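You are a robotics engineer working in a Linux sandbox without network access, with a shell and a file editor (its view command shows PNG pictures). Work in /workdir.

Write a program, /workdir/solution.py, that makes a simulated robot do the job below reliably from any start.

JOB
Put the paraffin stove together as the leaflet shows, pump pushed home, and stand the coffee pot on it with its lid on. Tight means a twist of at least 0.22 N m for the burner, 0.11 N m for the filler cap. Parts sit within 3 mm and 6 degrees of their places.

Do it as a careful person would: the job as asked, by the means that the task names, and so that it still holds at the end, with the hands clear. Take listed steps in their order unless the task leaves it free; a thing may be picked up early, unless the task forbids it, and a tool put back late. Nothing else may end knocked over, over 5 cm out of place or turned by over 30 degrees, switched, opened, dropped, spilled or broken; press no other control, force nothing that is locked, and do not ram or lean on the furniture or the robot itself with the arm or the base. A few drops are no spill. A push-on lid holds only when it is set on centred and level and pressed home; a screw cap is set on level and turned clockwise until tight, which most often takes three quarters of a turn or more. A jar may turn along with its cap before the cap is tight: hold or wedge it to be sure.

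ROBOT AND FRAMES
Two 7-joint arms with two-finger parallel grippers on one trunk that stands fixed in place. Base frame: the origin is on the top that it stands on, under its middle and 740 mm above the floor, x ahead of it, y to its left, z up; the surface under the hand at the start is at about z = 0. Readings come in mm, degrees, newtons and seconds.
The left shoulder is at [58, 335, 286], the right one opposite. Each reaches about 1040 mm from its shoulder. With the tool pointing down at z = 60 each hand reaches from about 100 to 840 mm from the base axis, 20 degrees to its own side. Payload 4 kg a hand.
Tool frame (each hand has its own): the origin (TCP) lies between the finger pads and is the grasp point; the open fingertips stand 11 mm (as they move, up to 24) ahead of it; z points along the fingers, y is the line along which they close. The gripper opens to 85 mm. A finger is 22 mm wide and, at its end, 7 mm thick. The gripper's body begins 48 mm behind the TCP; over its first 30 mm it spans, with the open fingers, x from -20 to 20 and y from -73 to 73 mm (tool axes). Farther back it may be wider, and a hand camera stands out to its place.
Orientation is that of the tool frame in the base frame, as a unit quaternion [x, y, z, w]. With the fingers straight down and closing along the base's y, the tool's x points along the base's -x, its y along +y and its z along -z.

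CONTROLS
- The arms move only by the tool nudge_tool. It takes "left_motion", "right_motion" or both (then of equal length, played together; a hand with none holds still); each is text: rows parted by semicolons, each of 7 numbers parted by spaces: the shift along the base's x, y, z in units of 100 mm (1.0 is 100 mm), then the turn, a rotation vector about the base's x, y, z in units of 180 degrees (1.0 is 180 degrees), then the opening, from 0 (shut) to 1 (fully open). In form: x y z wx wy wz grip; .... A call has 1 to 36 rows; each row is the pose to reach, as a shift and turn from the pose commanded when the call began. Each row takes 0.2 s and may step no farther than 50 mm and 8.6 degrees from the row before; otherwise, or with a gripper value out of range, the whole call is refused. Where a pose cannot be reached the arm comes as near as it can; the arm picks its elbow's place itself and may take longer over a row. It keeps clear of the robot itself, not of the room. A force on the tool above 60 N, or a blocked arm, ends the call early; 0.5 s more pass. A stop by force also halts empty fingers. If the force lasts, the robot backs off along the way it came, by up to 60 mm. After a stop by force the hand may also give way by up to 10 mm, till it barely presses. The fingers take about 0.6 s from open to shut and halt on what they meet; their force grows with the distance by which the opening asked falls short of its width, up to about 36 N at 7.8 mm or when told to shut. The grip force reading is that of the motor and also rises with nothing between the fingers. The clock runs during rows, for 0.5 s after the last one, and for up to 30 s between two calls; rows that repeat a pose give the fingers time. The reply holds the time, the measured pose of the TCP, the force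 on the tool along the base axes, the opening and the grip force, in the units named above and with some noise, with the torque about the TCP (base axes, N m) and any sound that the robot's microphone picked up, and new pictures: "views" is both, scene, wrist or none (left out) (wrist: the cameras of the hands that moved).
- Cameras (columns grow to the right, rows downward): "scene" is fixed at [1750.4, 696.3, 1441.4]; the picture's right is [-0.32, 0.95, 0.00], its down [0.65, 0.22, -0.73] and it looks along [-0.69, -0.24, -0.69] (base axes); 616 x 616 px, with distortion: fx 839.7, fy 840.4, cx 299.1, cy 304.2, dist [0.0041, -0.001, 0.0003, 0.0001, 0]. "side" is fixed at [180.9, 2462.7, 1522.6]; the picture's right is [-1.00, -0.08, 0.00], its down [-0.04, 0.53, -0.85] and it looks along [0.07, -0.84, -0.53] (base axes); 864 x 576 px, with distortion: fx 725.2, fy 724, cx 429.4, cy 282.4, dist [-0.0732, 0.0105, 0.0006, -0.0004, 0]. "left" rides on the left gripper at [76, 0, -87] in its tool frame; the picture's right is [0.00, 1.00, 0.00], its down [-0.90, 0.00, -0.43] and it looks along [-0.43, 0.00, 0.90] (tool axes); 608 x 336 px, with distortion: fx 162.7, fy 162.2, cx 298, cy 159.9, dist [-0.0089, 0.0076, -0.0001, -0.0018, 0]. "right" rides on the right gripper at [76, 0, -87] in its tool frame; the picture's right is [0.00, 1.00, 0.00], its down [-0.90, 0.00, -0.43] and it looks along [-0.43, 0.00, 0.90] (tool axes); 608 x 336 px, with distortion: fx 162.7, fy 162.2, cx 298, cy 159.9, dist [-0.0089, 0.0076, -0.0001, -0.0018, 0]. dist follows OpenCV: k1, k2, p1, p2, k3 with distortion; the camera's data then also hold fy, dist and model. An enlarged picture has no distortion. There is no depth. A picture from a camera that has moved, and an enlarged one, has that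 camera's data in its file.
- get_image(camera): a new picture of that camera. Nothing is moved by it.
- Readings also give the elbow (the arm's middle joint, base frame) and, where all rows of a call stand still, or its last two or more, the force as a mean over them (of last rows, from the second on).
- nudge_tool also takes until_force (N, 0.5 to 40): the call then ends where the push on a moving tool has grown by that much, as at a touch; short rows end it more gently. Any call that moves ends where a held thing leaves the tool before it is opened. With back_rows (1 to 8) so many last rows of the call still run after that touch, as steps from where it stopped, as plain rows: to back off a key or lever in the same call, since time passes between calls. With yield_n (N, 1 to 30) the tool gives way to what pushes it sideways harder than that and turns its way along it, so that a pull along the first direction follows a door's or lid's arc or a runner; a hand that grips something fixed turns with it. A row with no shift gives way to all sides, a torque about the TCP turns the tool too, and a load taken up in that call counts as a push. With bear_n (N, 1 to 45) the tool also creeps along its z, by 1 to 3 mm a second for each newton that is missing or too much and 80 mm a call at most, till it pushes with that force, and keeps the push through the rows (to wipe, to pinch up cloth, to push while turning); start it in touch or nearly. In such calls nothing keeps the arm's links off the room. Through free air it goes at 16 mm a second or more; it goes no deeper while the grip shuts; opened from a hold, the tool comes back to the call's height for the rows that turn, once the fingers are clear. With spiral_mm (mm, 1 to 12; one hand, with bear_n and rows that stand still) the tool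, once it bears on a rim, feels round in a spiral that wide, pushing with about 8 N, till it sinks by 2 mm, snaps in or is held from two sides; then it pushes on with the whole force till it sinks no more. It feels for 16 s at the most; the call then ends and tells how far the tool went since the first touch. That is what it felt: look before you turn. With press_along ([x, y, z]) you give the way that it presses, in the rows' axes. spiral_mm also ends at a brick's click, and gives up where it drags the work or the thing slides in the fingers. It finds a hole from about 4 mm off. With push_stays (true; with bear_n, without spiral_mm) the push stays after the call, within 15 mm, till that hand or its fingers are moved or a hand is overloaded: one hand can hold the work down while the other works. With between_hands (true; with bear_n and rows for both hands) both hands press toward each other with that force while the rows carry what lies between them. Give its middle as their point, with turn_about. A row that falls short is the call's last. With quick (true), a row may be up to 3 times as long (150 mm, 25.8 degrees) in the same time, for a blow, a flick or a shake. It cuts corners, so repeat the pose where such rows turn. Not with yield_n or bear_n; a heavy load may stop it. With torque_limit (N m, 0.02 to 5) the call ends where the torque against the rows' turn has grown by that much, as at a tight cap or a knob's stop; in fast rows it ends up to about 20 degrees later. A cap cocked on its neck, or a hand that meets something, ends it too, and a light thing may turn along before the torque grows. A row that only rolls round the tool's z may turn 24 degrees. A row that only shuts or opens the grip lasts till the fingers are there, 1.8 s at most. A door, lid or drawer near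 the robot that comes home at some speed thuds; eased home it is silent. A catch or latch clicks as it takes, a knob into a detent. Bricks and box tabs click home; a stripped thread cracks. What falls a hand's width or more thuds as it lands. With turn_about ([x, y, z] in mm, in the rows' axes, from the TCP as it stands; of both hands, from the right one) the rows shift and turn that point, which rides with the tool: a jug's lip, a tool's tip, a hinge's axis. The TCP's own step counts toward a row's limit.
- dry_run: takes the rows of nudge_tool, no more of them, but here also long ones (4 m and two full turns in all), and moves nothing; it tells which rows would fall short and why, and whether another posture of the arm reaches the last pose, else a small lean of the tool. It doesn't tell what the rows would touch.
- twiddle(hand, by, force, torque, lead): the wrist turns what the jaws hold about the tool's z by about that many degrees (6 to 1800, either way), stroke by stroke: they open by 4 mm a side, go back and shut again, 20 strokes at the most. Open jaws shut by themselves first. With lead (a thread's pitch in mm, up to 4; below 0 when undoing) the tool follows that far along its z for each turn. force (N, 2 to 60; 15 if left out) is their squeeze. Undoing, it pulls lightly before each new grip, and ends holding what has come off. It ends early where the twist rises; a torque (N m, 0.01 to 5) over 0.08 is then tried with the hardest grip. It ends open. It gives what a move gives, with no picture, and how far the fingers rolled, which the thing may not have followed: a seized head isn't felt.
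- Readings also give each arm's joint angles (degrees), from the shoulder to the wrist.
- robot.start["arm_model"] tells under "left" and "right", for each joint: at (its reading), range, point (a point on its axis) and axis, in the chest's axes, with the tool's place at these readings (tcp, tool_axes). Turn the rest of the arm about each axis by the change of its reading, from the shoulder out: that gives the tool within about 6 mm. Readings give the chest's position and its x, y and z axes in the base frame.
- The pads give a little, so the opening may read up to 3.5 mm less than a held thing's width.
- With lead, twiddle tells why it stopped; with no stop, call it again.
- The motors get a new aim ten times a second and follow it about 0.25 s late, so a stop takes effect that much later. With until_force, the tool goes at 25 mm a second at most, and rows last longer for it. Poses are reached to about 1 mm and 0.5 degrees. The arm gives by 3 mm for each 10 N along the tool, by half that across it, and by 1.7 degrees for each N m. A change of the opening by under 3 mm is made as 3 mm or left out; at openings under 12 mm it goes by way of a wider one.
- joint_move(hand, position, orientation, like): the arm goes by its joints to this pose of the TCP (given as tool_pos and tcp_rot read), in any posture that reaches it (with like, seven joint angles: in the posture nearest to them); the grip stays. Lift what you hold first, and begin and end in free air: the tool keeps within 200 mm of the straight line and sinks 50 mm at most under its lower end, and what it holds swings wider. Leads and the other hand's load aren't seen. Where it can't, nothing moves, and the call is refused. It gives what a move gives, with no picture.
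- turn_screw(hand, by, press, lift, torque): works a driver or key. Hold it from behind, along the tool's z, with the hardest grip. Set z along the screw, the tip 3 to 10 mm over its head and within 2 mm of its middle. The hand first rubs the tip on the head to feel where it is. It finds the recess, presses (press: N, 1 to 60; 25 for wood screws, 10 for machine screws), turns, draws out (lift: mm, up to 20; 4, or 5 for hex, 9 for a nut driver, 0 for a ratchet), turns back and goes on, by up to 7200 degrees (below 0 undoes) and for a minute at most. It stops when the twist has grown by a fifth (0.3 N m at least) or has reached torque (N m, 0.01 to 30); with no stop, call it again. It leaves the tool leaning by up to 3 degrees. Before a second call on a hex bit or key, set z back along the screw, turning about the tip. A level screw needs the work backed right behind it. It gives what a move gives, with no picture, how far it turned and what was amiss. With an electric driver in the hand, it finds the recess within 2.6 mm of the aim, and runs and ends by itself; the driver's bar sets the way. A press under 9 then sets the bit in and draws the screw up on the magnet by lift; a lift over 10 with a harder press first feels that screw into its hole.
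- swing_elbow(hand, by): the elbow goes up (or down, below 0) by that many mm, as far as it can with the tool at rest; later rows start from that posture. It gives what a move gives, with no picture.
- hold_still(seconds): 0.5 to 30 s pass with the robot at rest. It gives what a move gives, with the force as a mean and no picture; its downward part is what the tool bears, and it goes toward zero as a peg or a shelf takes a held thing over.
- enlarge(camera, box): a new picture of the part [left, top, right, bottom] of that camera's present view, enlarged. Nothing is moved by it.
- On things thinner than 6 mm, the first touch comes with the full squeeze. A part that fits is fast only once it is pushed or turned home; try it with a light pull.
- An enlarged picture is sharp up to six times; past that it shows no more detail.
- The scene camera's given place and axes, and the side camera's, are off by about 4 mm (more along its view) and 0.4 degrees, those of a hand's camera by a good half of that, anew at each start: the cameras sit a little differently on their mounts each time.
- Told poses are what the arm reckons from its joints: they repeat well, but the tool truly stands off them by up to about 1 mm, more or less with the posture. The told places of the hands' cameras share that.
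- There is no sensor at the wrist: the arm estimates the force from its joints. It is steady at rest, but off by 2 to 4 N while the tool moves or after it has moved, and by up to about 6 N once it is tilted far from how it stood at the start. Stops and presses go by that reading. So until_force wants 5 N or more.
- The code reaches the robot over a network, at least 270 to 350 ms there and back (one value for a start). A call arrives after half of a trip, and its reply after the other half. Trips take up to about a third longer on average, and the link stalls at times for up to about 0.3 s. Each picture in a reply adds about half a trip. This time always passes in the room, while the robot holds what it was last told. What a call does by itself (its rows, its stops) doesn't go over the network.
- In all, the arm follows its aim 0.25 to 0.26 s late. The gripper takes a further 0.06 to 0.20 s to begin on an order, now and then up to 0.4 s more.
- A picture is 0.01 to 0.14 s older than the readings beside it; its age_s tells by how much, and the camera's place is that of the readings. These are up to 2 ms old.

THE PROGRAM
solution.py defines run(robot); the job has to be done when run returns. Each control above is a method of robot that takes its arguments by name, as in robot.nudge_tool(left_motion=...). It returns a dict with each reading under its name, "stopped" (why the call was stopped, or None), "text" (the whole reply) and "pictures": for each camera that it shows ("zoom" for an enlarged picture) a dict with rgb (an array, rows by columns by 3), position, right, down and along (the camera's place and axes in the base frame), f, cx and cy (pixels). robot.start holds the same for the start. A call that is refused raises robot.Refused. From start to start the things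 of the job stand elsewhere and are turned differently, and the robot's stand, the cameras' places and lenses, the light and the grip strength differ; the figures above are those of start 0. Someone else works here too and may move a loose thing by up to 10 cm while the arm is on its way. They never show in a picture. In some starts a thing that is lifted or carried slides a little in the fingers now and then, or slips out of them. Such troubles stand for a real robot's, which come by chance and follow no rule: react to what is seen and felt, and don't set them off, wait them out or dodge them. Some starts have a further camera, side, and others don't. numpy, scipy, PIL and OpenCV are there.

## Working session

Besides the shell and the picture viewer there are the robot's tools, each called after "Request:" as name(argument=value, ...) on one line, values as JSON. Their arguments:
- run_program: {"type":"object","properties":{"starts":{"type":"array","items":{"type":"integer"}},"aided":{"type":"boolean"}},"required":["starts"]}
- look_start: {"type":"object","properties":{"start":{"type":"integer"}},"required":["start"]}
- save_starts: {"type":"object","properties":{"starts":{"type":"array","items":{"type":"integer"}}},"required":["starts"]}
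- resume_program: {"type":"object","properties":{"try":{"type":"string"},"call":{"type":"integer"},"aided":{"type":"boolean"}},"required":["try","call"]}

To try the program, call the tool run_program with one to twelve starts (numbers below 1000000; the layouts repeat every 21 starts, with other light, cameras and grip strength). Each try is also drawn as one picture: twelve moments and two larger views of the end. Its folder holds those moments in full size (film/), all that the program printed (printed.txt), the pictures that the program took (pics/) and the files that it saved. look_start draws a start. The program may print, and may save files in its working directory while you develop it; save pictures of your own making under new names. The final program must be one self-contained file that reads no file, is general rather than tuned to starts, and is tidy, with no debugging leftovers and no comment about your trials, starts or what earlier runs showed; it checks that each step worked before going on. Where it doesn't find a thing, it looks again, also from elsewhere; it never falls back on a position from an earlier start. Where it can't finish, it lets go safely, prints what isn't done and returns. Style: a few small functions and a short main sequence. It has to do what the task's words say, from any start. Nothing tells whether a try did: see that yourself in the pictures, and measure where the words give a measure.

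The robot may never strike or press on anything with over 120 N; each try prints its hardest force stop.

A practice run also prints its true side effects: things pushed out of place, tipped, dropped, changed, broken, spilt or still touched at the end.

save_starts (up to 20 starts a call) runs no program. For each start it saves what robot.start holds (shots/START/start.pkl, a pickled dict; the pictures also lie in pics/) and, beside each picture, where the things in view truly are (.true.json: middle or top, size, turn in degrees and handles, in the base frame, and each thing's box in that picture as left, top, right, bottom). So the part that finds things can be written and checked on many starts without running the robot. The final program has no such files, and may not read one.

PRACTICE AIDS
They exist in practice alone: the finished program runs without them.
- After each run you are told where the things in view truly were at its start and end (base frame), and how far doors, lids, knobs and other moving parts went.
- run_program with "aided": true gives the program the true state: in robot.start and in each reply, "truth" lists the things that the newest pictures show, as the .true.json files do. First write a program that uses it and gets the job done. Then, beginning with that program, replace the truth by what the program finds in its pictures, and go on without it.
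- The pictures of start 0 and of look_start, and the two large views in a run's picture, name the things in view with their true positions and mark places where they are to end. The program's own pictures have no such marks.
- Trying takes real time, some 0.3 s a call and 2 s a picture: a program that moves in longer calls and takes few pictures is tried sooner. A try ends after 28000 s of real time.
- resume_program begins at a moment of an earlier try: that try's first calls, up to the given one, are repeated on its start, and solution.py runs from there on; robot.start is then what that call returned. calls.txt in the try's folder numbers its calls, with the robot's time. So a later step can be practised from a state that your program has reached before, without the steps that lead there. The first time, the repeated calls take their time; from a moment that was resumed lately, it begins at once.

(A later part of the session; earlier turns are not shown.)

```bash
cd /workdir && cat dev/parts.py dev/look.py
```

```text
# ---------------------------------------------------------------- the stove's parts (mm)

SOCKETS = [turn(Z, angle) @ shift(91.1) for angle in (60, 180, 300)]
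FILLER_STUD = shift(-24, -46)
SPINS = np.array([turn(Z, angle) for angle in range(0, 360, 15)])
TUBE = shift(z=38) @ turn(Y, 90)


def tank_shape():
    """The pump's tube points along x."""
    body = lathe((75.3, 5.4), (82.3, 21.1), (82.3, 46.5), (76.4, 60.8), (58, 70), (10, 77), n=48)
    centre = [lathe((8.7, 70), (8.7, 90.3)), lathe((5, 90.3), (5, 102.5), (4, 103.5), n=16)]
    filler = [lathe((11, 65), (11, 77.5)), lathe((5, 77.5), (5, 87), (4, 88), n=16)]
    pieces = [body, *centre, *(apply(FILLER_STUD, piece) for piece in filler), apply(TUBE, lathe((11.1, 70), (11.1, 94.3)))]
    pieces += [apply(socket, box(-8.3, 8.3, -5.3, 5.3, 2.3, 57.9)) for socket in SOCKETS]
    return Shape(pieces, [apply(TUBE, lathe((10, 94.31))), *(apply(socket, oblong(-6.6, 6.6, -3.5, 3.5, 57.9)) for socket in SOCKETS)])


def turned_shape(*profiles, rims=(), step=1):
    """A round thing, from the profiles of its pieces and the (radius, height) of further rims."""
    sides = 48 if max(profiles[0])[0] > 50 else 32
    return Shape([lathe(*profile, n=sides) for profile in profiles], [lathe(rim)[::1 if rim[1] else -1] for rim in rims], step, symmetric=True)


def pump_shape():
    """From the leather at the origin along z to the knob."""
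    return turned_shape([(6.9, 0), (6.9, 10.4)], [(2.4, 10.4), (2.4, 78.5)], [(4.7, 50.6), (6.9, 56.6), (6.9, 67)],
                        [(11.4, 67), (11.4, 74.5)], [(8.3, 78.5), (9.8, 80), (9.8, 94.5), (8.3, 96)])


def burner_shape():
    """Its head looks much the same either way up."""
    shape = turned_shape([(10.3, 0), (10.3, 15)], [(23.5, 35.7), (23.5, 43.8)], [(23.5, 43.8), (23.5, 50)],
                         [(7, 40), (7, 55.8), (5.6, 58)], rims=[(21.5, 50)])
    shape.flip = shift(z=35.7 + 50) @ turn(X, 180)
    return shape


def leg_shape():
    """The foot is at the origin and the arm points along -x."""
    return Shape([plate([(-4.8, 0), (4.8, 0), (4.8, 164), (-1.9, 164), (-4.8, 159)], 3.8),
                  plate([(-55.9, 148.7), (-55.9, 156.2), (0, 156.2), (0, 145.6)], 3.4),
                  plate([(-11.4, 146.3), (-4.6, 138.8), (0, 150), (-11.4, 150)], 3.0),
                  plate([(-6.8, 156), (-1.9, 163.8), (0, 156)], 3.0)], step=1)


def pot_shape():
    """The handle points along x."""
    handle = [(44, 0, 77), (87.5, 0, 79.8), (93.4, 0, 44.5), (87.8, 0, 34.5), (58, 0, 24.3)]
    spout = [((-58, 0, 29.8), 9.3), ((-77.9, 0, 49.9), 7.3), ((-83.4, 0, 76.4), 5.3), ((-96.2, 0, 89.2), 4.2)]
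    pieces = [lathe((55.6, 0), (61.8, 6.8), (60.2, 40.7), (55.4, 52.3), (40.4, 89), n=48)]
    pieces += [lathe((40.6, 80), (40.6, 91), n=48)] + [rod(a, b, 5.2) for a, b in zip(handle, handle[1:])]
    pieces += [rod(a, b, ra, rb) for (a, ra), (b, rb) in zip(spout, spout[1:])]
    return Shape(pieces)


def lid_shape():
    return turned_shape([(38, 0), (38, 9.5)], [(44.1, 9.5), (44.1, 11), (30, 18), (8, 23)], [(4.5, 20), (4.5, 30)],
                        [(11, 30), (11, 37.9), (7.9, 41)])


def stand_shape():
    return Shape([box(-39.7, 39.7, -74.8, 74.8, 0, 10.3)] + [box(14.5, 34.5, y - 8.5, y + 8.5, 10.3, 44.5) for y in (-50, 0, 50)])


LEG_PLACES = [shift(23.9, y, 18) @ turn(Y, -3) for y in (-50, 0, 50)]
HOLDERS = {"leg stand": ("leg", LEG_PLACES), "pump rest": ("pump", [shift(-47, 0, 20) @ turn(Y, 90)])}
IN_HOLDERS = [kind for kind, _ in HOLDERS.values()]
ON_THE_TABLE = ["tank", "pot", "ring", "leg stand", "lid", "pump rest", "peg", "spirit cup", "large cap", "filler cap", "burner", "small cap"]
CAPS = {"filler cap": 27, "spirit cup": 50.5, "small cap": 22, "large cap": 39.3}
WEIGHTS = {"tank": 5.6, "pot": 3.3}
TUMBLES = {"pump": [86 * X], "burner": [a * X for a in (68, 90, 0, 156, 180)], "leg": [-71 * Y, 90 * Y, 90 * X, -90 * X],
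           "pot": [0 * X, *(a * X + b * Y for a in (-77, 77) for b in (-54, 54)), 180 * X],
           "ring": [a * X for a in (0, 180, 22, 158, 42, 138)], "lid": [0 * X, 140 * X, 180 * X], **{kind: [0 * X, 90 * X, 180 * X] for kind in CAPS}}
SHAPES = {
    "tank": tank_shape(), "pump": pump_shape(), "burner": burner_shape(), "leg": leg_shape(), "pot": pot_shape(), "lid": lid_shape(),
    "filler cap": turned_shape([(13.3, 0), (13.55, 9), (13.55, 17.2), (5, 18)], rims=[(7.1, 0)]),
    "spirit cup": turned_shape([(25.2, 0), (25.2, 13.7)], rims=[(22.3, 13.7), (5.4, 0)]),
    "small cap": turned_shape([(11, 0), (11, 19), (10, 20.1)], rims=[(10, 20.11), (8.5, 0)]),
    "large cap": turned_shape([(19.6, 0), (19.6, 22.5), (18, 26.2), (3, 28)], rims=[(16.4, 0)]),
    "ring": turned_shape([(80.3, 0), (80.3, 8), (78.3, 10)], rims=[(36, 10), (36, 0)], step=1.5),
    "peg": turned_shape([(27.2, 0), (27.2, 10.2)], [(4.5, 10.2), (4.5, 22)]),
    "leg stand": stand_shape(),
    "pump rest": Shape([box(-50, 50, -20, 20, 0, 5)]),
    "leaflet": Shape([np.vstack([oblong(-210, 210, -97, -95, 0), oblong(-210, 210, 46, 48, 265)])], step=6),
    "leaflet's room": Shape([np.vstack([oblong(-222, 222, -112, -60, 0), oblong(-222, 222, 35, 60, 270)])], step=50),
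    "table": Shape([box(-700, 700, -440, 440, -1, 0)], step=15),
}


class Thing:
    """Something on the table or on the stove. It is lost while its pose is only a guess."""

    def __init__(self, kind, pose=None):
        self.kind, self.shape, self.weight = kind, SHAPES[kind], WEIGHTS.get(kind, 1)
        self.lost, self.dropped, self.refits = pose is None, False, 0
        self.rest_at(self.tumbles[0] if self.lost else pose)

    def rest_at(self, pose):
        self.pose, self.level, self.rest = pose, pose[2, 3], pose

    def fell(self, obstacles):
        """Takes it to have dropped straight down: back to where it was, or onto whatever is below."""
        if norm((self.pose - self.rest)[:2, 3]) < 15:
            self.pose = self.rest
        else:
            while self.skin[:, 2].min() > 0 and obstacles.query(self.skin)[0].min() > 3:
                self.pose = shift(z=-2) @ self.pose
        self.rest_at(self.pose)
        self.lost = self.dropped = True
        return Failed(f"the {self.kind} slipped out of the fingers")

    def missed(self):
        self.lost = True
        return Failed(f"the {self.kind} is not where it was")

    @property
    def corners(self):
        return apply(self.pose, self.shape.corners)

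    @property
    def skin(self):
        """Points on its surface; while it is lost, also where it last rested."""
        return np.vstack([apply(pose, self.shape.skin) for pose in (self.pose, self.rest)[:1 + self.lost]])

    @property
    def middle(self):
        return apply(self.pose, self.shape.middle)

    @property
    def on_table(self):
        return self.corners[:, 2].min() < 8

    @property
    def tumbles(self):
        """The poses in which it may come to lie on the table, apart from its turn about the vertical."""
        return [self.shape.lying(tip) for tip in TUMBLES.get(self.kind, [0 * X])]

    @property
    def as_it_lay(self):
        return max(self.tumbles, key=lambda rest: rest[2, :3] @ self.rest[2, :3])

    @property
    def next_rest(self):
        """How it is to be put down next: upright if it can stand."""
        return self.as_it_lay if self.kind in IN_HOLDERS else np.eye(4)

    def variants(self, pose):
        """The poses in which the thing is the same as in this one."""
        level = turn(Z, np.degrees(np.arctan2(pose[2, 1], pose[2, 0])) * (tilt(pose) > 20))
        return pose @ level @ SPINS if self.shape.symmetric else pose[None]
# ---------------------------------------------------------------- keeping track of things

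SEEN, FOUND, SURE = 0.28, 0.34, 0.45
STANDING, LYING, FREE = (3, 3, 0.5, 0, 0, 3), (2, 2, 1, 2, 2, 3), (3, 3, 3, 4, 4, 4)
HELD, HELD_FLAT = (4, 1, 3, 1, 5, 1), (4, 0, 3, 0, 5, 0)


def among_things(cell, thing, views):
    """The views, with the other things as what may hide this one."""
    views = [copy(view) for view in views]
    for view in views:
        others = [t for t in cell.things if t is not thing and not t.lost and view.within(view.project(t.corners), -30).any()]
        view.blockers = view.blockers + [(t.shape, t.pose) for t in others]
    return views


def locate(cell, thing, views, guess, moves, spread, about):
    """Fits the thing to the views, from the guess and from the best of its moves, which lie about 2 mm apart.
    The moves and the spread are in the axes of the pose "about". Gives its score, or 0 if it isn't seen."""
    views = among_things(cell, thing, views)
    starts = [guess] + search(thing.shape, about @ moves @ inv(about) @ guess, views, 2, 3)
    fits = [refine(thing.shape, pose, views, spread, 3, about) for pose in starts]
    pose, score = max(fits, key=lambda fit: fit[1] + 0.02 * (fit is fits[0]))
    if thing.dropped and thing.kind in (*CAPS, "ring") and all(hand.held is not thing for hand in cell.hands):
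        flipped = refine(thing.shape, pose @ thing.shape.flip, views, spread, 3, about)
        log("   evidence", pose[2, 2].round(1), round(evidence(thing.shape, pose, views)), round(evidence(thing.shape, flipped[0], views)))  # dev
        pose, score = max((pose, score), flipped, key=lambda fit: evidence(thing.shape, fit[0], views))
    log(f"   located {thing.kind} {score:.2f} {show(pose)} moved {show(inv(thing.pose) @ pose)}", np.round([f[1] for f in fits], 2))  # dev
    keep(thing.kind, views, [(thing.shape, pose)])  # dev
    if score < SEEN:
        return 0
    thing.pose = pose
    return score


def recheck(cell, thing, views):
    """Finds a thing close to where it stood. Gives whether it is there."""
    upright = tilt(thing.pose) < 1
    turnable = not (upright and thing.shape.symmetric)
    spread = np.multiply(STANDING if upright else LYING, [1, 1, 1, 1, 1, turnable])
    guess = shift(z=thing.level - thing.pose[2, 3]) @ thing.pose
    score = locate(cell, thing, views, guess, product(grid(14, 14), turns(Z, 12 * turnable, 2)), spread, frame(thing.middle))
    thing.pose = thing.shape.grounded(thing.pose)
    return score > 0


def look_in_hand(hand, views):
    """Finds how the held thing has slid and turned between the pads; the first view is the hand's own. Gives whether it is seen."""
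    thing, tool, before = hand.held, views[0].pose @ inv(hand.camera @ hand.mount), hand.held.pose
    guess, spread = (tool @ hand.as_taken, HELD_FLAT) if thing.kind == "leg" and hand.width < 6 else (before, HELD)
    moves = product(grid(x=14, z=14), turns(Y, 24, 1.5 if thing.kind in IN_HOLDERS else 4))
    score = locate(hand.cell, thing, views, guess, moves, spread, tool)
    if score < FOUND:
        moves = product(grid(18, 4, 30), product(turns(X, 12, 4), turns(Y, 32, 4)))
        score = locate(hand.cell, thing, views, thing.pose, moves, FREE, tool)
    hand.in_hand = inv(hand.pose) @ thing.pose
    if max(apart(inv(hand.pose) @ before @ inv(hand.in_hand), np.eye(4))) > 10:
        raise Failed(f"the {thing.kind} has slid in the fingers")
    return score > 0


def calibrate(hand, lookouts):
    """Finds how the camera truly sits on the hand, from views of the tank from near and far."""
    cell, tank, views = hand.cell, hand.cell.the("tank"), []
    hand.other.park()
    for slant in (35, 35, 35, 10):
        if hand.go_see(tank.middle, 290, slant, views, [tank]):
            views.append(hand.zoom(tank.corners))
    far = [view for some in lookouts for view in some if view.mount is hand.mount and view.clear(tank.corners).any()]
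    both, fits = among_things(cell, tank, views + far), []
    for hand.mount[:] in grid(4, 4, step=4):
        pose, = search(tank.shape, tank.pose @ product(grid(14, 14), turns(Z, 3, 1.5)), views or far, 8, 1)
        for reach in (8, 4, 2):
            pose, score = refine(tank.shape, pose, both, (3, 3, 0, 0, 0, 2), reach, mount=hand.mount, play=3)
        fits.append((score, pose, hand.mount.copy()))
    score, tank.pose, hand.mount[:] = max(fits, key=lambda fit: fit[0])
    log("   fits", np.round([f[0] for f in fits], 2))  # dev
    log("   mount", show(hand.mount), "tank", show(tank.pose), round(score, 2), len(both))  # dev
    keep("cal", views[:4], [(tank.shape, tank.pose)])  # dev


def watch(hand, thing, base, point, busy=None):
    """Views of the thing from this hand and, from the side, from the other. With both, the base is found anew and
    each camera's view is brought into line with it."""
    cell, other, points = hand.cell, hand.other, np.vstack([thing.corners, point])
    if other.duty != "watching" and not other.go_see(point, 260, 55, (), [thing, base], unit(np.cross(Z, hand.pose[:3, 1])), busy):
        return [hand.zoom(points)]
    other.duty = "watching"
    pairs = [[h.zoom(points), h.zoom(base.corners)] for h in (hand, other)]
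    if not recheck(cell, base, sum(pairs, [])):
        raise base.missed()
    for pair in pairs:
        pair[0].mount = pair[1].mount = pair[0].mount.copy()
        for reach, play in ((5, 0.5), (2, 0.2)):
            refine(base.shape, base.pose, among_things(cell, base, pair), np.zeros(6), reach, mount=pair[0].mount, play=play)
    return [pair[0] for pair in pairs]
```

```bash
cd /workdir && cat dev/find.py
```

```text
# ---------------------------------------------------------------- finding things

Fit = namedtuple("Fit", "score pose marks lookout")
LOOKOUTS = [(-40, 0, 0, 75, 0, 105, 0), (-15, 15, 0, 45, 0, 100, 0), (5, -5, 0, 60, 0, 105, 0)]
SWINGS = (0, 35, -20, 60, 18)


class Hopeless(Exception):
    """The job can't be finished."""


def look_round(cell, swing):
    """Views of the table from high up: for each lookout the whole picture, then enlarged parts of it."""
    lookouts, ground = [], (shift(500) @ grid(580, 860, step=20))[:, :3, 3]
    for hand in cell.hands:
        hand.take_posture(hand.raised(hand.posture, 500))
        hand.set_grip(0 if hand.held else FULL)
    for hand in cell.hands:
        hand.other.park()
        for bearing, *joints in LOOKOUTS:
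            posture = np.array([hand.outward * (bearing + swing), *joints])
            room = hand.clearance(posture[None], cell.obstacles(extra=hand.other.body_points()), load=True)
            if room > 20 and hand.take_posture(posture):
                eye = (hand.pose @ hand.camera)[:3, 3]
                lookouts.append([hand.picture()] + hand.mosaic(ground[norm((ground - eye)[:, :2], axis=1) < 0.9 * eye[2]]))
    return lookouts


def likeliest(shape, rest, places, views, slack):
    """The three poses that suit the views best, with the shape at rest near one of the places and turned any way."""
    step = 360 if shape.symmetric and tilt(rest) < 5 else 90 * slack / shape.radius
    rest = frame(apply(rest, shape.middle) * [-1, -1, 0]) @ rest
    rough = search(shape, product(np.float32(places), np.float32(turns(Z, 180, step) @ rest)), views, slack, 40)
    finer = product(grid(slack, slack, step=0.33 * slack), turns(Z, step % 360, 0.33 * step))
    return search(shape, product(np.array(rough) @ inv(rest), finer @ rest), views, slack / 2.5, 3)


def ranked(fits, tolerance):
    """The poses of unlike fits, in the order of the votes that they get from the lookouts."""
    fits, tally = sorted(fits, key=lambda fit: fit.score), []
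    while fits:
        alike = [norm(fit.marks - fits[-1].marks, axis=1).max() < tolerance for fit in fits]
        votes = {fit.lookout: max(0, fit.score - 0.25) for fit in compress(fits, alike)}
        tally.append((sum(votes.values()), fits[-1].pose))
        fits = list(compress(fits, np.logical_not(alike)))
    log("   votes", np.sort([v for v, _ in tally])[::-1][:4].round(2))  # dev
    return [pose for votes, pose in sorted(tally, key=lambda entry: -entry[0]) if votes > 0.05]


def detect(cell, shape, rests, lookouts, near=0 * X, within=np.inf):
    """The poses in which the shape seems to lie on the table within that distance of a point, the likeliest first."""
    slack, fits = 0.8 * shape.radius ** 0.5, []
    places = cell.table @ grid(700, 440, step=slack) if cell.table is not None else shift(300) @ grid(600, 600, step=slack)
    places = places[norm(places[:, :2, 3] - near[:2], axis=1) < within]
    known = [apply(t.pose, piece) for t in cell.things if not t.lost and t.kind not in ("ring", "pump rest") for piece in t.shape.pieces]
    if cell.table is not None and shape.radius < 200:
        rim = apply(cell.table, oblong(-700, 700, -440, 440, 0))
        known += [piece for a, b in zip(rim, np.roll(rim, 1, 0)) for piece in np.linspace([a, (29 * a + b) / 30], [(a + 29 * b) / 30, b], 30)]
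    for number, views in enumerate(lookouts):
        views = among_things(cell, None, views)
        for view in views:
            view.overlooked = view.overlooked + known
        for rest in rests:
            in_sight = np.any([view.clear(places[:, :3, 3] + apply(rest, shape.middle)[2] * Z) for view in views], 0)
            spread = (slack, slack, 0, 0, 0, 8) if tilt(rest) < 5 else (slack, slack, 3, 8, 8, 8)
            for pose in likeliest(shape, rest, places[in_sight], views, slack) if in_sight.any() else ():
                pose, score = refine(shape, exact(pose), views, spread, 0.6 * slack, frame(apply(pose, shape.middle)))
                fits.append(Fit(score, pose, apply(pose, shape.marks), number))
    DBG[:] = fits  # dev
    return ranked(fits, 12 + slack)


def by_handiness(cell, thing):
    """The hands in the order in which they are fit to look at the thing."""
    return sorted(cell.hands, key=lambda hand: (bool(hand.held), abs(norm((hand.shoulder - thing.middle)[:2]) - 450)))


def close_views(cell, thing):
    """Two views of the place where the thing is thought to be; three of a dropped thing."""
    views = []
    for hand in by_handiness(cell, thing):
        for slant in (15, 40, 40)[len(views):2 + thing.dropped]:
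            hand.other.park()
            if hand.go_see(thing.middle, 190 + thing.shape.radius, slant, views, [thing]):
                views.append(hand.zoom(thing.corners, 40 if thing.dropped else 20))
    return views


def plausible(cell, thing, pose):
    """Whether the thing can be in that pose: where it last was, or else resting on the table or on something,
    mostly in the open, and with edges of its own rather than those of other things."""
    if norm(apply(pose, thing.shape.marks) - apply(thing.rest, thing.shape.marks), axis=1).max() < 15:
        return True
    points, others = apply(pose, thing.shape.skin), [t for t in cell.things if not t.lost and t is not thing]
    eye = points.mean(0) + 1000 * Z
    hidden = np.any([t.shape.hides(apply(inv(t.pose), eye), apply(inv(t.pose), points)) for t in others], 0)
    borrowed = cKDTree(np.vstack([apply(t.pose, t.shape.points) for t in others])).query(apply(pose, thing.shape.points))[0] < 4
    resting = min(points[:, 2].min(), cell.obstacles(thing).query(points)[0].min()) < 8
    return resting and points[:, 2].min() > -5 and hidden.mean() < 0.5 and borrowed.mean() < 0.45


def sharpen(cell, thing, guess, views):
    """The score and the pose of the thing's best fit near the guess; a leg's straight post suits many edges, and counts for less."""
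    thing.pose = guess
    about = frame(thing.middle) @ turn(Z, np.degrees(np.arctan2(guess[1, 2], guess[0, 2])))
    if tilt(guess) < 1:
        moves, spread = product(grid(12, 12), turns(Z, 0 if thing.shape.symmetric else 180, 2.5)), (3, 3, 0, 0, 0, 3)
    else:
        moves, spread = product(grid(12, 12, 12), product(turns(Z, 15, 5), turns(Y, 20, 5))), FREE
    score = locate(cell, thing, views, guess, moves, spread, about) * (0.85 if thing.kind == "leg" else 1)
    return score * plausible(cell, thing, thing.pose), thing.shape.grounded(thing.pose)


def look_closely(cell, thing, guess):
    """Checks and sharpens a guess. A fallen thing may lean on others in any way, the burner may have its nut on
    either side of its head, and a leg's post its arm at either end and to any side. Gives the score and the pose."""
    thing.pose, shape = guess, thing.shape
    if not (views := close_views(cell, thing)):
        return 0, guess
    fit, shown = sharpen(cell, thing, guess, views), among_things(cell, thing, views)

    def fitted(pose):
        return refine(shape, pose, shown, FREE, 3, frame(apply(pose, shape.middle)))[0]

    def bettered(poses):
        poses = sorted((pose for pose in poses if plausible(cell, thing, pose)), key=lambda pose: -evidence(shape, pose, shown))
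        fits = [fit] + [sharpen(cell, thing, shape.grounded(pose), views) for pose in poses[:1]]
        return max(fits, key=lambda fit: evidence(shape, fit[1], shown) if fit[0] else -np.inf)

    if (thing.dropped or tilt(guess) > 5) and fit[0] < SURE:
        fit = bettered(home_in(shape, pose @ spin, shown) for pose in (guess, guess @ shape.flip) for spin in SPINS[::24 if shape.symmetric else 6])
    if thing.kind == "burner":
        fit = bettered([fitted(fit[1] @ shape.flip)])
    if thing.dropped and thing.kind == "leg":
        rolls = product(turns(Z, 180, 3), grid(z=40))
        fit = bettered(fitted(twin) for pose in (fit[1], fit[1] @ shape.flip) for twin in search(shape, pose @ rolls, shown, 3, 3))
    return fit


def confirm(cell, thing, guesses, enough=FOUND):
    """Settles on the best of the guesses for a thing, by close looks; without any good one it stays lost."""
    best, thing.lost = (0, thing.pose), True
    for guess in guesses:
        if best[0] < SURE:
            best = max(best, look_closely(cell, thing, guess), key=lambda option: option[0])
    thing.pose, thing.lost = thing.rest, best[0] < enough
    if not thing.lost:
        thing.rest_at(best[1])


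def find_room(cell, pictures):
    """Finds the table and the leaflet, which faces the robot; the wall stands behind the table's edge on the leaflet's side."""
    for cell.table in detect(cell, SHAPES["table"], [np.eye(4)], [pictures])[:1]:
        for pose in detect(cell, SHAPES["leaflet"], [np.eye(4)], [pictures]):
            if inv(pose)[1, 3] < 0:
                cell.things.insert(0, Thing("leaflet's room", pose))
                back = cell.table[:3, 1] * np.sign((inv(cell.table) @ pose)[1, 3])
                cell.wall = np.r_[back[:2], back @ cell.table[:3, 3] + 450]
                log("table", show(cell.table), "leaflet", show(pose), "wall", cell.wall)  # dev
                return True
    cell.table = None
    return False


def find_things(cell, things, lookouts, anyhow, within):
    """Looks for the things within that distance of where they last were: as they were set down and, if dropped or
    with anyhow, as they may have tumbled. The big ones are placed roughly before a hand goes near."""
    def guesses(thing):
        log("detect", thing.kind)  # dev
        rests = ([] if thing.dropped else [thing.rest]) + (thing.tumbles if thing.dropped or anyhow else [])
        return detect(cell, thing.shape, rests, lookouts, thing.middle, within)[:3]

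    rough = {}
    for thing in things:
        if thing.shape.radius > 100 and (poses := guesses(thing)):
            rough[thing], thing.pose, thing.lost = poses, poses[0], False
    for hand in cell.hands if cell.the("tank") in rough else ():
        calibrate(hand, lookouts)
    for thing in things:
        confirm(cell, thing, rough.get(thing) or guesses(thing))


def find_lost(cell, within=280):
    """Looks where a thing last was, then nearby, then all over the table from other lookouts each time, until nothing is lost."""
    for thing in cell.things:
        if thing.lost and cell.table is not None:
            confirm(cell, thing, [thing.pose], FOUND if thing.kind in WEIGHTS else SURE)
    for swing in SWINGS:
        if lost := [thing for thing in cell.things if thing.lost]:
            lookouts = look_round(cell, swing if cell.wall is not None else -abs(swing) / 3)
            if cell.table is not None or find_room(cell, [views[0] for views in lookouts]):
                find_things(cell, lost, [views[1:] for views in lookouts], swing != 0, np.inf if swing else within)
    if lost := [thing.kind for thing in cell.things if thing.lost]:
        raise Hopeless(f"not found: {', '.join(lost)}")


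def survey(cell):
    """Finds everything on the table, the big things first."""
    cell.things = [Thing(kind) for kind in ON_THE_TABLE]
    for holder, (kind, places) in HOLDERS.items():
        cell.the(holder).shape = SHAPES[holder].joined(SHAPES[kind], *places)
    find_lost(cell, np.inf)
    for holder, (kind, places) in HOLDERS.items():
        cell.the(holder).shape = SHAPES[holder]
        cell.things += [Thing(kind, cell.the(holder).pose @ place) for place in places]
DBG = []  # dev
```

```bash
cd /workdir && cat dev/plan.py
```

```text
# ---------------------------------------------------------------- choosing grasps

Grasp = namedtuple("Grasp", "pose width gape cost")
# What a hand does with a part, and how bad that is for each grasp: it fits it, sets it on a spot, or hands it over to another plan.
Plan = namedtuple("Plan", "cost hand spot after", defaults=(None, None))
LEANS = (0, -12, 12, -24, 24, -36, 36, -48, 48)
HOVER, NEAR, PUSH_GAP = 70, 42, 7
MEETINGS = product(shift(420, 0, 330) @ grid(y=80, step=80), product(product(SPINS, turns(Y, 75, 15)), SPINS @ turn(Y, 90)))


def pinches(width, places, leans=LEANS, depth=9, floor=-np.inf, play=14):
    """Grasps from above each place and closing along its y, leaned about that line. The fingers come with that much
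    play and reach depth past the place, less where they would come below the floor."""
    grasps = []
    for place in places:
        for lean in leans:
            c, s = np.cos(np.radians(lean)), abs(np.sin(np.radians(lean)))
            rise = max(0, floor - (place[2, 3] - depth * c - 11 * s))
            pose = shift(z=rise) @ place @ turn(Y, lean) @ DOWN @ shift(z=depth - fingertip(width))
            grasps.append(Grasp(pose, width, min(FULL, width + play), (lean / 25) ** 2))
    return grasps


def both_ways(*places):
    return [place @ turn(Z, angle) for place in places for angle in (0, 180)]


def socket_holds(*sockets):
    """Grasps that hold the tank by a leg's socket, leaned away from it."""
    places = [socket @ shift(6, 0, 48) for socket in sockets]
    return [g._replace(pose=g.pose @ turn(Z, angle), cost=g.cost / 4) for g in pinches(10.6, places, range(0, 61, 12)) for angle in (0, 180)]


def pot_grasps():
    """By the rim, whose curve is the thicker to the fingers the more they lean; from the side by the handle, at worst by the spout."""
    rim = [turn(Z, angle) @ shift(43, 0, 82) @ turn(Y, -20) @ turn(Z, 90) for angle in (60, 90, 120, 150, 210, 240, 270, 300)]
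    handle = shift(91.3, 0, 57) @ turn(Y, -10) @ turns(Z, 90, 15)
    spout = turn(Z, 180) @ shift(80.2, 0, 61) @ turn(Y, 13.3) @ turns(Z, 60, 30)
    grasps = [g._replace(cost=4 * g.cost) for lean in LEANS for g in pinches(4 + abs(lean) / 9, both_ways(*rim), [lean], 25, play=26)]
    sideways = [g._replace(cost=8) for g in pinches(11, handle, (66, 78), play=20) + pinches(11, handle[::2], (95, 115), play=20)]
    sideways += [g._replace(cost=30) for g in pinches(13, spout, (70, 95))]
    return grasps + [g._replace(pose=g.pose @ turn(Z, angle)) for g in sideways for angle in (0, 180)]


def dearer(grasps, extra, pose=np.eye(4)):
    """The grasps as a second choice, moved by that pose."""
    return [g._replace(pose=pose @ g.pose, cost=g.cost + extra) for g in grasps]


def leg_grasps():
    """By the knee, best with the camera on the outside, where it sees the foot; a fallen one by its arm or its post."""
    knee, post = shift(-3, 0, 150), [shift(z=z) for z in (35, 75, 115)]
    across = dearer(pinches(9.6, both_ways(turn(Z, 90)), range(-36, 37, 18), floor=-1), 3)
    across += pinches(9.6, both_ways(turn(Z, 90)), range(-36, 37, 18), floor=-7)
    grasps = dearer(pinches(4, [knee]), 3) + pinches(4, [knee @ turn(Z, 180)])
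    grasps += dearer(pinches(4, both_ways(shift(-17, 0, 151)), (-60, -48, 48, 60)), 8)
    for place in post:
        grasps += dearer(across, 12, place @ turn(X, 90)) + dearer(across, 12, place @ turn(X, -90))
        grasps += dearer(pinches(4, both_ways(np.eye(4)), range(-36, 37, 18), 5, -3.5), 12, place @ turn(Y, 90))
        grasps += dearer(pinches(4, both_ways(np.eye(4)), range(-36, 37, 18), 5, -3.5), 12, place @ turn(Y, -90))
    return grasps


def burner_grasps():
    """By the head, else by the nut."""
    nut = pinches(20.6, [shift(z=4)], (-110, -90, -70, 70, 90, 110), 6) + pinches(20.6, [shift(z=4)], (-150, 150, 180), 8)
    return pinches(47, [shift(z=43)], LEANS + (-60, 60, -72, 72)) + [g._replace(cost=min(g.cost, 15)) for g in nut]


def either_end(kind, grasps):
    """The grasps, and the like of them for the thing upside down."""
    return grasps + dearer(grasps, 3, SHAPES[kind].flip)


def cap_grasps(kind, height, floor):
    """From above or below; one that lies on its side is taken by its lower half, or at a slant that also suits it upright."""
    shape, width = SHAPES[kind], CAPS[kind]
    slanting = pinches(width, [frame(shape.middle)], (-60, -48, -36, 36, 48, 60), min(9, 0.6 * width - 11), 1.5)
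    sideways = pinches(width, [shift(z=-1)], (-90, 90), 6) + pinches(width, [shift(z=1)], (-110, 110), 6)
    return either_end(kind, pinches(width, [shift(z=height)], floor=floor)) + dearer(slanting, 3) + [g._replace(cost=6) for g in sideways]


GRASPS = {
    "tank": pinches(17.8, shift(z=88) @ SPINS, LEANS[:5], floor=79),
    "pump": pinches(19.6, both_ways(shift(z=87) @ turn(Y, -90)), depth=7) + dearer(pinches(13.8, both_ways(shift(z=59) @ turn(Y, -90)), depth=5), 9),
    "filler cap": cap_grasps("filler cap", 12, 3),
    "spirit cup": cap_grasps("spirit cup", 10, 2),
    "burner": burner_grasps(),
    "small cap": cap_grasps("small cap", 20, 9),
    "large cap": cap_grasps("large cap", 21, 10),
    "leg": leg_grasps(),
    "ring": either_end("ring", pinches(46, both_ways(shift(57) @ turn(Z, 90) @ shift(z=10)), floor=1.5)),
    "pot": pot_grasps(),
    "lid": pinches(22, [shift(z=35)], floor=25) + dearer(pinches(76, [np.eye(4)], floor=-8), 3, turn(X, 180)),
}


def reaching(tools):
    """The poses that a hand passes as it comes to a grasp along its fingers."""
    return [tools @ shift(z=-back) for back in (HOVER, NEAR, 20, 8, 0)]


def lifting(tools):
    return reaching(tools) + [shift(z=25) @ tools, shift(z=60) @ tools]


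def sliding(move, tools):
    return reaching(tools) + [frame(part * move) @ tools for part in (0.25, 0.5, 0.75)] + reaching(frame(move) @ tools)[::2]


def way_costs(hand, way, obstacles, opening, weight):
    """How bad each of several ways is; way[k][i] is the k-th pose of the i-th of them."""
    stages = np.array([hand.inverse(poses) for poses in way])
    cost = np.max([hand.strain(postures, weight) for postures in stages], 0) + (tilt(way[0]) / 45) ** 2
    cost[(np.ptp(stages, axis=0) > [50, 50, 50, 50, 50, 50, 150]).any(1) | (way[0][:, 2, 2] > -0.15)] = np.inf
    gap = np.where(np.isfinite(cost), 40.0, 0)
    for postures in stages[::-1]:
        if (ok := gap > 0.5).any():
            gap[ok] = np.minimum(gap[ok], hand.clearance(postures[ok], obstacles, opening))
    return np.where(gap > 0.5, cost + 6 / (1 + np.abs(gap)), np.inf)


def grasp_costs(hand, thing, pose, grasps, way, obstacles, borne=True):
    """For each grasp on the thing in that pose: how bad it is along the way, and the best pose for the tool."""
    tools = product(thing.variants(pose), np.array([grasp.pose for grasp in grasps]))
    cost, gapes = np.zeros(len(tools)), np.resize([grasp.gape for grasp in grasps], len(tools))
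    for gape in set(gapes):
        cost[gapes == gape] = way_costs(hand, way(tools[gapes == gape]), obstacles, gape, borne * thing.weight)
    cost = cost.reshape(-1, len(grasps)) + [grasp.cost for grasp in grasps]
    return cost.min(0), tools[cost.argmin(0) * len(grasps) + np.arange(len(grasps))]


def seat_costs(hand, thing, step, grasps):
    """For each grasp: how bad it is for the step, the tool's pose at the seat, and the other hand's grasp on the tank."""
    cell, base = hand.cell, hand.cell.the(step.base)
    goal, holds = base.pose @ step.seat, [(0, None)]

    def way(tools):
        poses = reaching(tools) + [frame(step.entry * part * goal[:3, 2]) @ tools for part in (0.5, 1)] + [hover(step, goal) @ tools]
        return poses + [tools @ turn(Z, angle) for angle in (40, 80, 120) if step.torque]

    if step.holds:
        cost, tools = grasp_costs(hand.other, base, base.pose, step.holds, reaching, cell.obstacles(thing), False)
        if step.torque:
            above = cKDTree(ball_points(chain(apply(goal, 150 * Z), apply(goal, 400 * Z), 75, 6)))
            cost += (40 - hand.other.clearance(hand.other.inverse(tools), above, step.holds[0].gape)) / 10
        holds = [(cost[i], step.holds[i]) for i in np.argsort(cost)[:6] if np.isfinite(cost[i])]
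    best = [(np.inf, None, None)] * len(grasps)
    for hold_cost, hold in holds:
        holder = hold and hand.other.body_points(base.pose @ hold.pose, base.pose @ hold.pose @ shift(z=-HOVER))
        cost, tools = grasp_costs(hand, thing, goal, grasps, way, cell.obstacles(thing, extra=holder))
        if step.torque:
            cost[tilt(tools) > 5 + 30 * (hand.held is thing)] = np.inf
        best = [min(old, (c + hold_cost, tool, hold), key=lambda option: option[0]) for old, c, tool in zip(best, cost, tools)]
    return best


def hover(step, goal, height=32):
    """The shift from a seat to where the part waits before it."""
    return frame((step.entry + 7) * goal[:3, 2] + height * Z)


def free_spots(cell, thing, rest, number):
    """Poses in which the thing could be put on the table in that resting pose, clear of the others and among them."""
    hull = ConvexHull([t.middle[:2] for t in cell.things] + [hand.shoulder[:2] for hand in cell.hands])
    places = shift(380) @ grid(260, 420, step=20)
    places = places[(places[:, :2, 3] @ hull.equations[:, :2].T + hull.equations[:, 2]).max(1) < 0]
    rest = frame(apply(rest, thing.shape.middle) * [-1, -1, 0] * (tilt(rest) > 5)) @ rest
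    poses = product(places, (SPINS[:1] if thing.shape.symmetric and tilt(rest) < 5 else SPINS[::3]) @ rest)
    skin = thinned(thing.shape.skin, 15)
    room = cell.obstacles(thing).query(skin @ poses[:, :3, :3].transpose(0, 2, 1) + poses[:, None, :3, 3], distance_upper_bound=70)[0].min(1)
    order = np.argsort(norm(poses[:, :2, 3] - [380, 0], axis=1) / 12 - np.minimum(room, 60))
    poses = poses[order][room[order] > 15]
    return poses[np.sort(np.unique(np.c_[poses[:, :2, 3] // 100, poses[:, :2, 0].round(2)], axis=0, return_index=True)[1])][:number]


def grasp_now(hand):
    return [Grasp(inv(hand.in_hand), hand.width, hand.gape, 0)]


def pick_costs(cell, thing, pose):
    return {hand: grasp_costs(hand, thing, pose, GRASPS[thing.kind], lifting, cell.obstacles(thing)) for hand in cell.hands}


def fit_costs(cell, thing, step, grasps):
    return {hand: np.array([option[0] for option in seat_costs(hand, thing, step, grasps)]) for hand in cell.hands}


def all_round(thing):
    """The thing's grasps, for a round thing from four sides."""
    return [g for spin in SPINS[::6 if thing.shape.symmetric else 24] for g in dearer(GRASPS[thing.kind], 0, spin)]


def sharing_costs(held, grasps):
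    """For each of the grasps: how bad it is while the other hand holds the thing as well."""
    def room(grasp):
        stages = [(grasp.width, 0)] + [(grasp.gape, back) for back in (0, 15, 40)]
        spheres = np.vstack([hand_spheres(opening) - [0, 0, back, 0] for opening, back in stages])
        return np.c_[apply(grasp.pose, spheres[:, :3]), spheres[:, 3]]

    holder, spheres = cKDTree(ball_points(room(held))), np.array([room(grasp) for grasp in grasps])
    gap = (holder.query(spheres[..., :3], distance_upper_bound=80)[0] - spheres[..., 3] * np.where(spheres[..., 3] > 15, 1.3, 1)).min(1)
    return np.where(gap > 0.5, 25 + 10 / (1 + np.abs(gap)), np.inf)


def meeting(taker, costs):
    """How this hand best takes the thing from the other, given what each grasp costs later on, and where in the air."""
    giver, thing, options = taker.other, taker.other.held, []
    grasps, obstacles = all_round(thing), taker.cell.obstacles()
    costs = sharing_costs(*grasp_now(giver), grasps) + np.resize(costs, len(grasps))
    poses = MEETINGS @ frame(-thing.shape.middle)

    def offering(hand, grasp):
        far, near = (hand.inverse(tools) for tools in reaching(poses @ grasp.pose)[::4])
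        cost = hand.strain(far) + hand.strain(near) + np.abs(far - near).max(1) / 10 + beyond(hand.outward * (poses @ grasp.pose)[:, 1, 2], -0.5, 0.2)
        cost[np.isfinite(cost)] += 40 - hand.clearance(near[np.isfinite(cost)], obstacles)
        return cost

    offered = offering(giver, *grasp_now(giver))
    for i in np.argsort(costs)[:8]:
        cost = costs[i] + offered + offering(taker, grasps[i])
        options.append((cost.min(), grasps[i], poses[cost.argmin()]))
    cost, grasp, pose = min(options, key=lambda option: option[0])
    log("meeting", round(cost, 1), round(costs.min(), 1), show(pose))  # dev
    if not np.isfinite(cost):
        raise Failed(f"the {thing.kind} can't be handed over")
    return grasp, pose


def best_plan(thing, first, plans):
    """The best of the plans, with the grasp for it and the tool's pose, or None."""
    plan = min(plans, key=lambda plan: (first[plan.hand][0] + plan.cost).min())
    cost = first[plan.hand][0] + plan.cost
    log("plan", thing.kind, plan.hand.side, round(cost.min(), 1), "grasp", cost.argmin(), "first", round(first[plan.hand][0][cost.argmin()], 1), "over" if plan.after else None if plan.spot is None else show(plan.spot))  # dev
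    return (plan, GRASPS[thing.kind][cost.argmin()], first[plan.hand][1][cost.argmin()]) if np.isfinite(cost.min()) else None


def choose(cell, thing, step):
    """How to take the thing for the step: straight there if that is handy, else by way of the table or of the other hand; or None."""
    grasps = GRASPS[thing.kind]
    first, last = pick_costs(cell, thing, thing.pose), fit_costs(cell, thing, step, grasps)
    plans = [Plan(last[hand], hand) for hand in cell.hands]

    def worse_than(limit):
        return min((first[plan.hand][0] + plan.cost).min() for plan in plans) > limit

    def relays(rest):
        for spot in free_spots(cell, thing, rest, 16):
            there = pick_costs(cell, thing, spot)
            onward = min((there[hand][0] + last[hand]).min() for hand in cell.hands)
            yield from (Plan(there[hand][0] + onward + 3, hand, spot) for hand in cell.hands)

    if worse_than(40 if thing.kind in IN_HOLDERS else 8):
        plans += relays(thing.next_rest)
    if worse_than(45) and thing.kind in WEIGHTS:
        plans += relays(thing.as_it_lay)
    if worse_than(60 if thing.kind in WEIGHTS else 45):
        sharing = np.array([sharing_costs(held, all_round(thing)).reshape(-1, len(grasps)).min(0) for held in grasps])
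        for _ in range(2):
            plans += [Plan((sharing + plan.cost).min(1), plan.hand.other, after=plan) for plan in plans]
    return best_plan(thing, first, plans)


def free_slides(cell, thing, fan):
    """Shifts of the thing along the table, up to fan degrees off the way to the robot, that have nothing in their way."""
    skin, obstacles, lengths = thinned(thing.skin, 8), cell.obstacles(thing), np.arange(0, 161, 10)
    for direction in turns(Z, fan, 15)[:, :3, :3] @ unit(thing.middle * [-1, -1, 0]):
        room = obstacles.query(skin + lengths[:, None, None] * direction, distance_upper_bound=30)[0].min(1)
        free = np.minimum.accumulate(room) > min(20, room[0] - 1)
        yield from (length * direction for length in lengths[free][4::4])


def choose_slide(cell, thing):
    """How to draw a heavy thing nearer where it stands too far out to be lifted with ease: hand, grasp, tool and shift, or None."""
    def remoteness(move):
        return min(beyond(norm((thing.middle + move - hand.shoulder)[:2]), 680, 10) for hand in cell.hands)

    grasps, options = GRASPS[thing.kind], []
    if thing.kind in WEIGHTS and remoteness(0) > 3 and min(cost.min() for cost, _ in pick_costs(cell, thing, thing.pose).values()) > 1.5:
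        for move in (move for move in free_slides(cell, thing, 75) if remoteness(move) < remoteness(0) - 2):
            for hand in cell.hands:
                cost, tools = grasp_costs(hand, thing, thing.pose, grasps, partial(sliding, move), cell.obstacles(thing), False)
                options.append((cost.min() + remoteness(move), (hand, grasps[cost.argmin()], tools[cost.argmin()], move)))
    cost, slide = min(options, key=lambda option: option[0], default=(np.inf, None))
    if slide: log("slide", round(cost, 1), slide[0].side, slide[1].width, slide[3].round(), len(options))  # dev
    return slide if np.isfinite(cost) else None


def pushes(cell, thing, move):
    """For each hand: how bad it is to push the thing by that shift with shut fingers, and the tool's pose behind it."""
    way, skin = unit(move), thing.skin - thing.middle
    behind = (skin @ way)[np.abs(skin @ np.cross(Z, way)) < 12].min(initial=0) - PUSH_GAP - 7
    tools = frame(thing.middle * [1, 1, 0] + behind * way + 8 * Z) @ product(SPINS, turns(Y, 36, 12)) @ DOWN @ shift(z=-fingertip(0))
    for hand in cell.hands:
        cost = way_costs(hand, reaching(tools), cell.obstacles(), 0, 0)
        if (clear := np.isfinite(cost)).any():
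            cost[clear] += way_costs(hand, sliding(move + PUSH_GAP * way, tools[clear]), cell.obstacles(thing), 0, 0)
        yield cost.min(), hand, tools[cost.argmin()]


def choose_push(cell, thing):
    """How to make room round the thing, by pushing it or a part beside it: what to push, hand, tool and shift, or None."""
    skin, options = thinned(thing.skin, 6), []
    now = cell.obstacles(thing).query(skin)[0].clip(0, 50).mean()
    for part in cell.things:
        if part.kind in GRASPS and thing.on_table and part.on_table and cKDTree(part.skin).query(skin)[0].min() < 25:
            others = cell.obstacles(thing, part)
            for move in (move for move in free_slides(cell, part, 180) if norm(move) < 100):
                room = others.query(skin + move)[0] if part is thing else np.minimum(others.query(skin)[0], cKDTree(part.skin + move).query(skin)[0])
                if (gain := room.clip(0, 50).mean() - now) > 2:
                    options += [(cost + part.weight - gain, (part, hand, tool, move)) for cost, hand, tool in pushes(cell, part, move)]
    cost, push = min(options, key=lambda option: option[0], default=(np.inf, None))
    if push: log("push", round(cost, 1), push[0].kind, push[1].side, show(push[2]), push[3].round(), len(options))  # dev
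    return push if np.isfinite(cost) else None


def trouble(cell, steps, limit=np.inf):
    """How awkward the steps that leave little choice of grasp are with the tank where it stands, counted up to the limit."""
    total, legs = 0, (thing for thing in cell.things if thing.kind == "leg")
    for step in steps:
        if (step.holds or step.kind == "leg") and total < limit:
            thing = cell.the(step.kind) if step.holds else next(legs)
            last = fit_costs(cell, thing, step, GRASPS[step.kind][:1 if step.torque else None])
            first = None if step.torque else pick_costs(cell, thing, thing.pose)
            cost = min(100, *((last[hand] + (first[hand][0] if first else 0)).min() for hand in cell.hands))
            total += cost if step.holds else max(0, cost - 8)
    return total


def choose_stand(cell, steps):
    """How to take the tank to a spot that is much handier for the steps, or None."""
    tank, plans, limit = cell.the("tank"), [], trouble(cell, steps) - 4
    log("trouble", round(limit + 4, 1))  # dev
    if limit < 8:
        return None
    here, first = tank.pose, pick_costs(cell, tank, tank.pose)
    for spot in free_spots(cell, tank, tank.next_rest, 48):
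        tank.pose = spot
        onward, there = trouble(cell, steps, limit), pick_costs(cell, tank, spot)
        for hand in cell.hands:
            if (cost := (first[hand][0] + there[hand][0]).min() + onward) < limit:
                plans, limit = [Plan(there[hand][0], hand, spot)], cost
    tank.pose = here
    return best_plan(tank, first, plans) if plans else None
```

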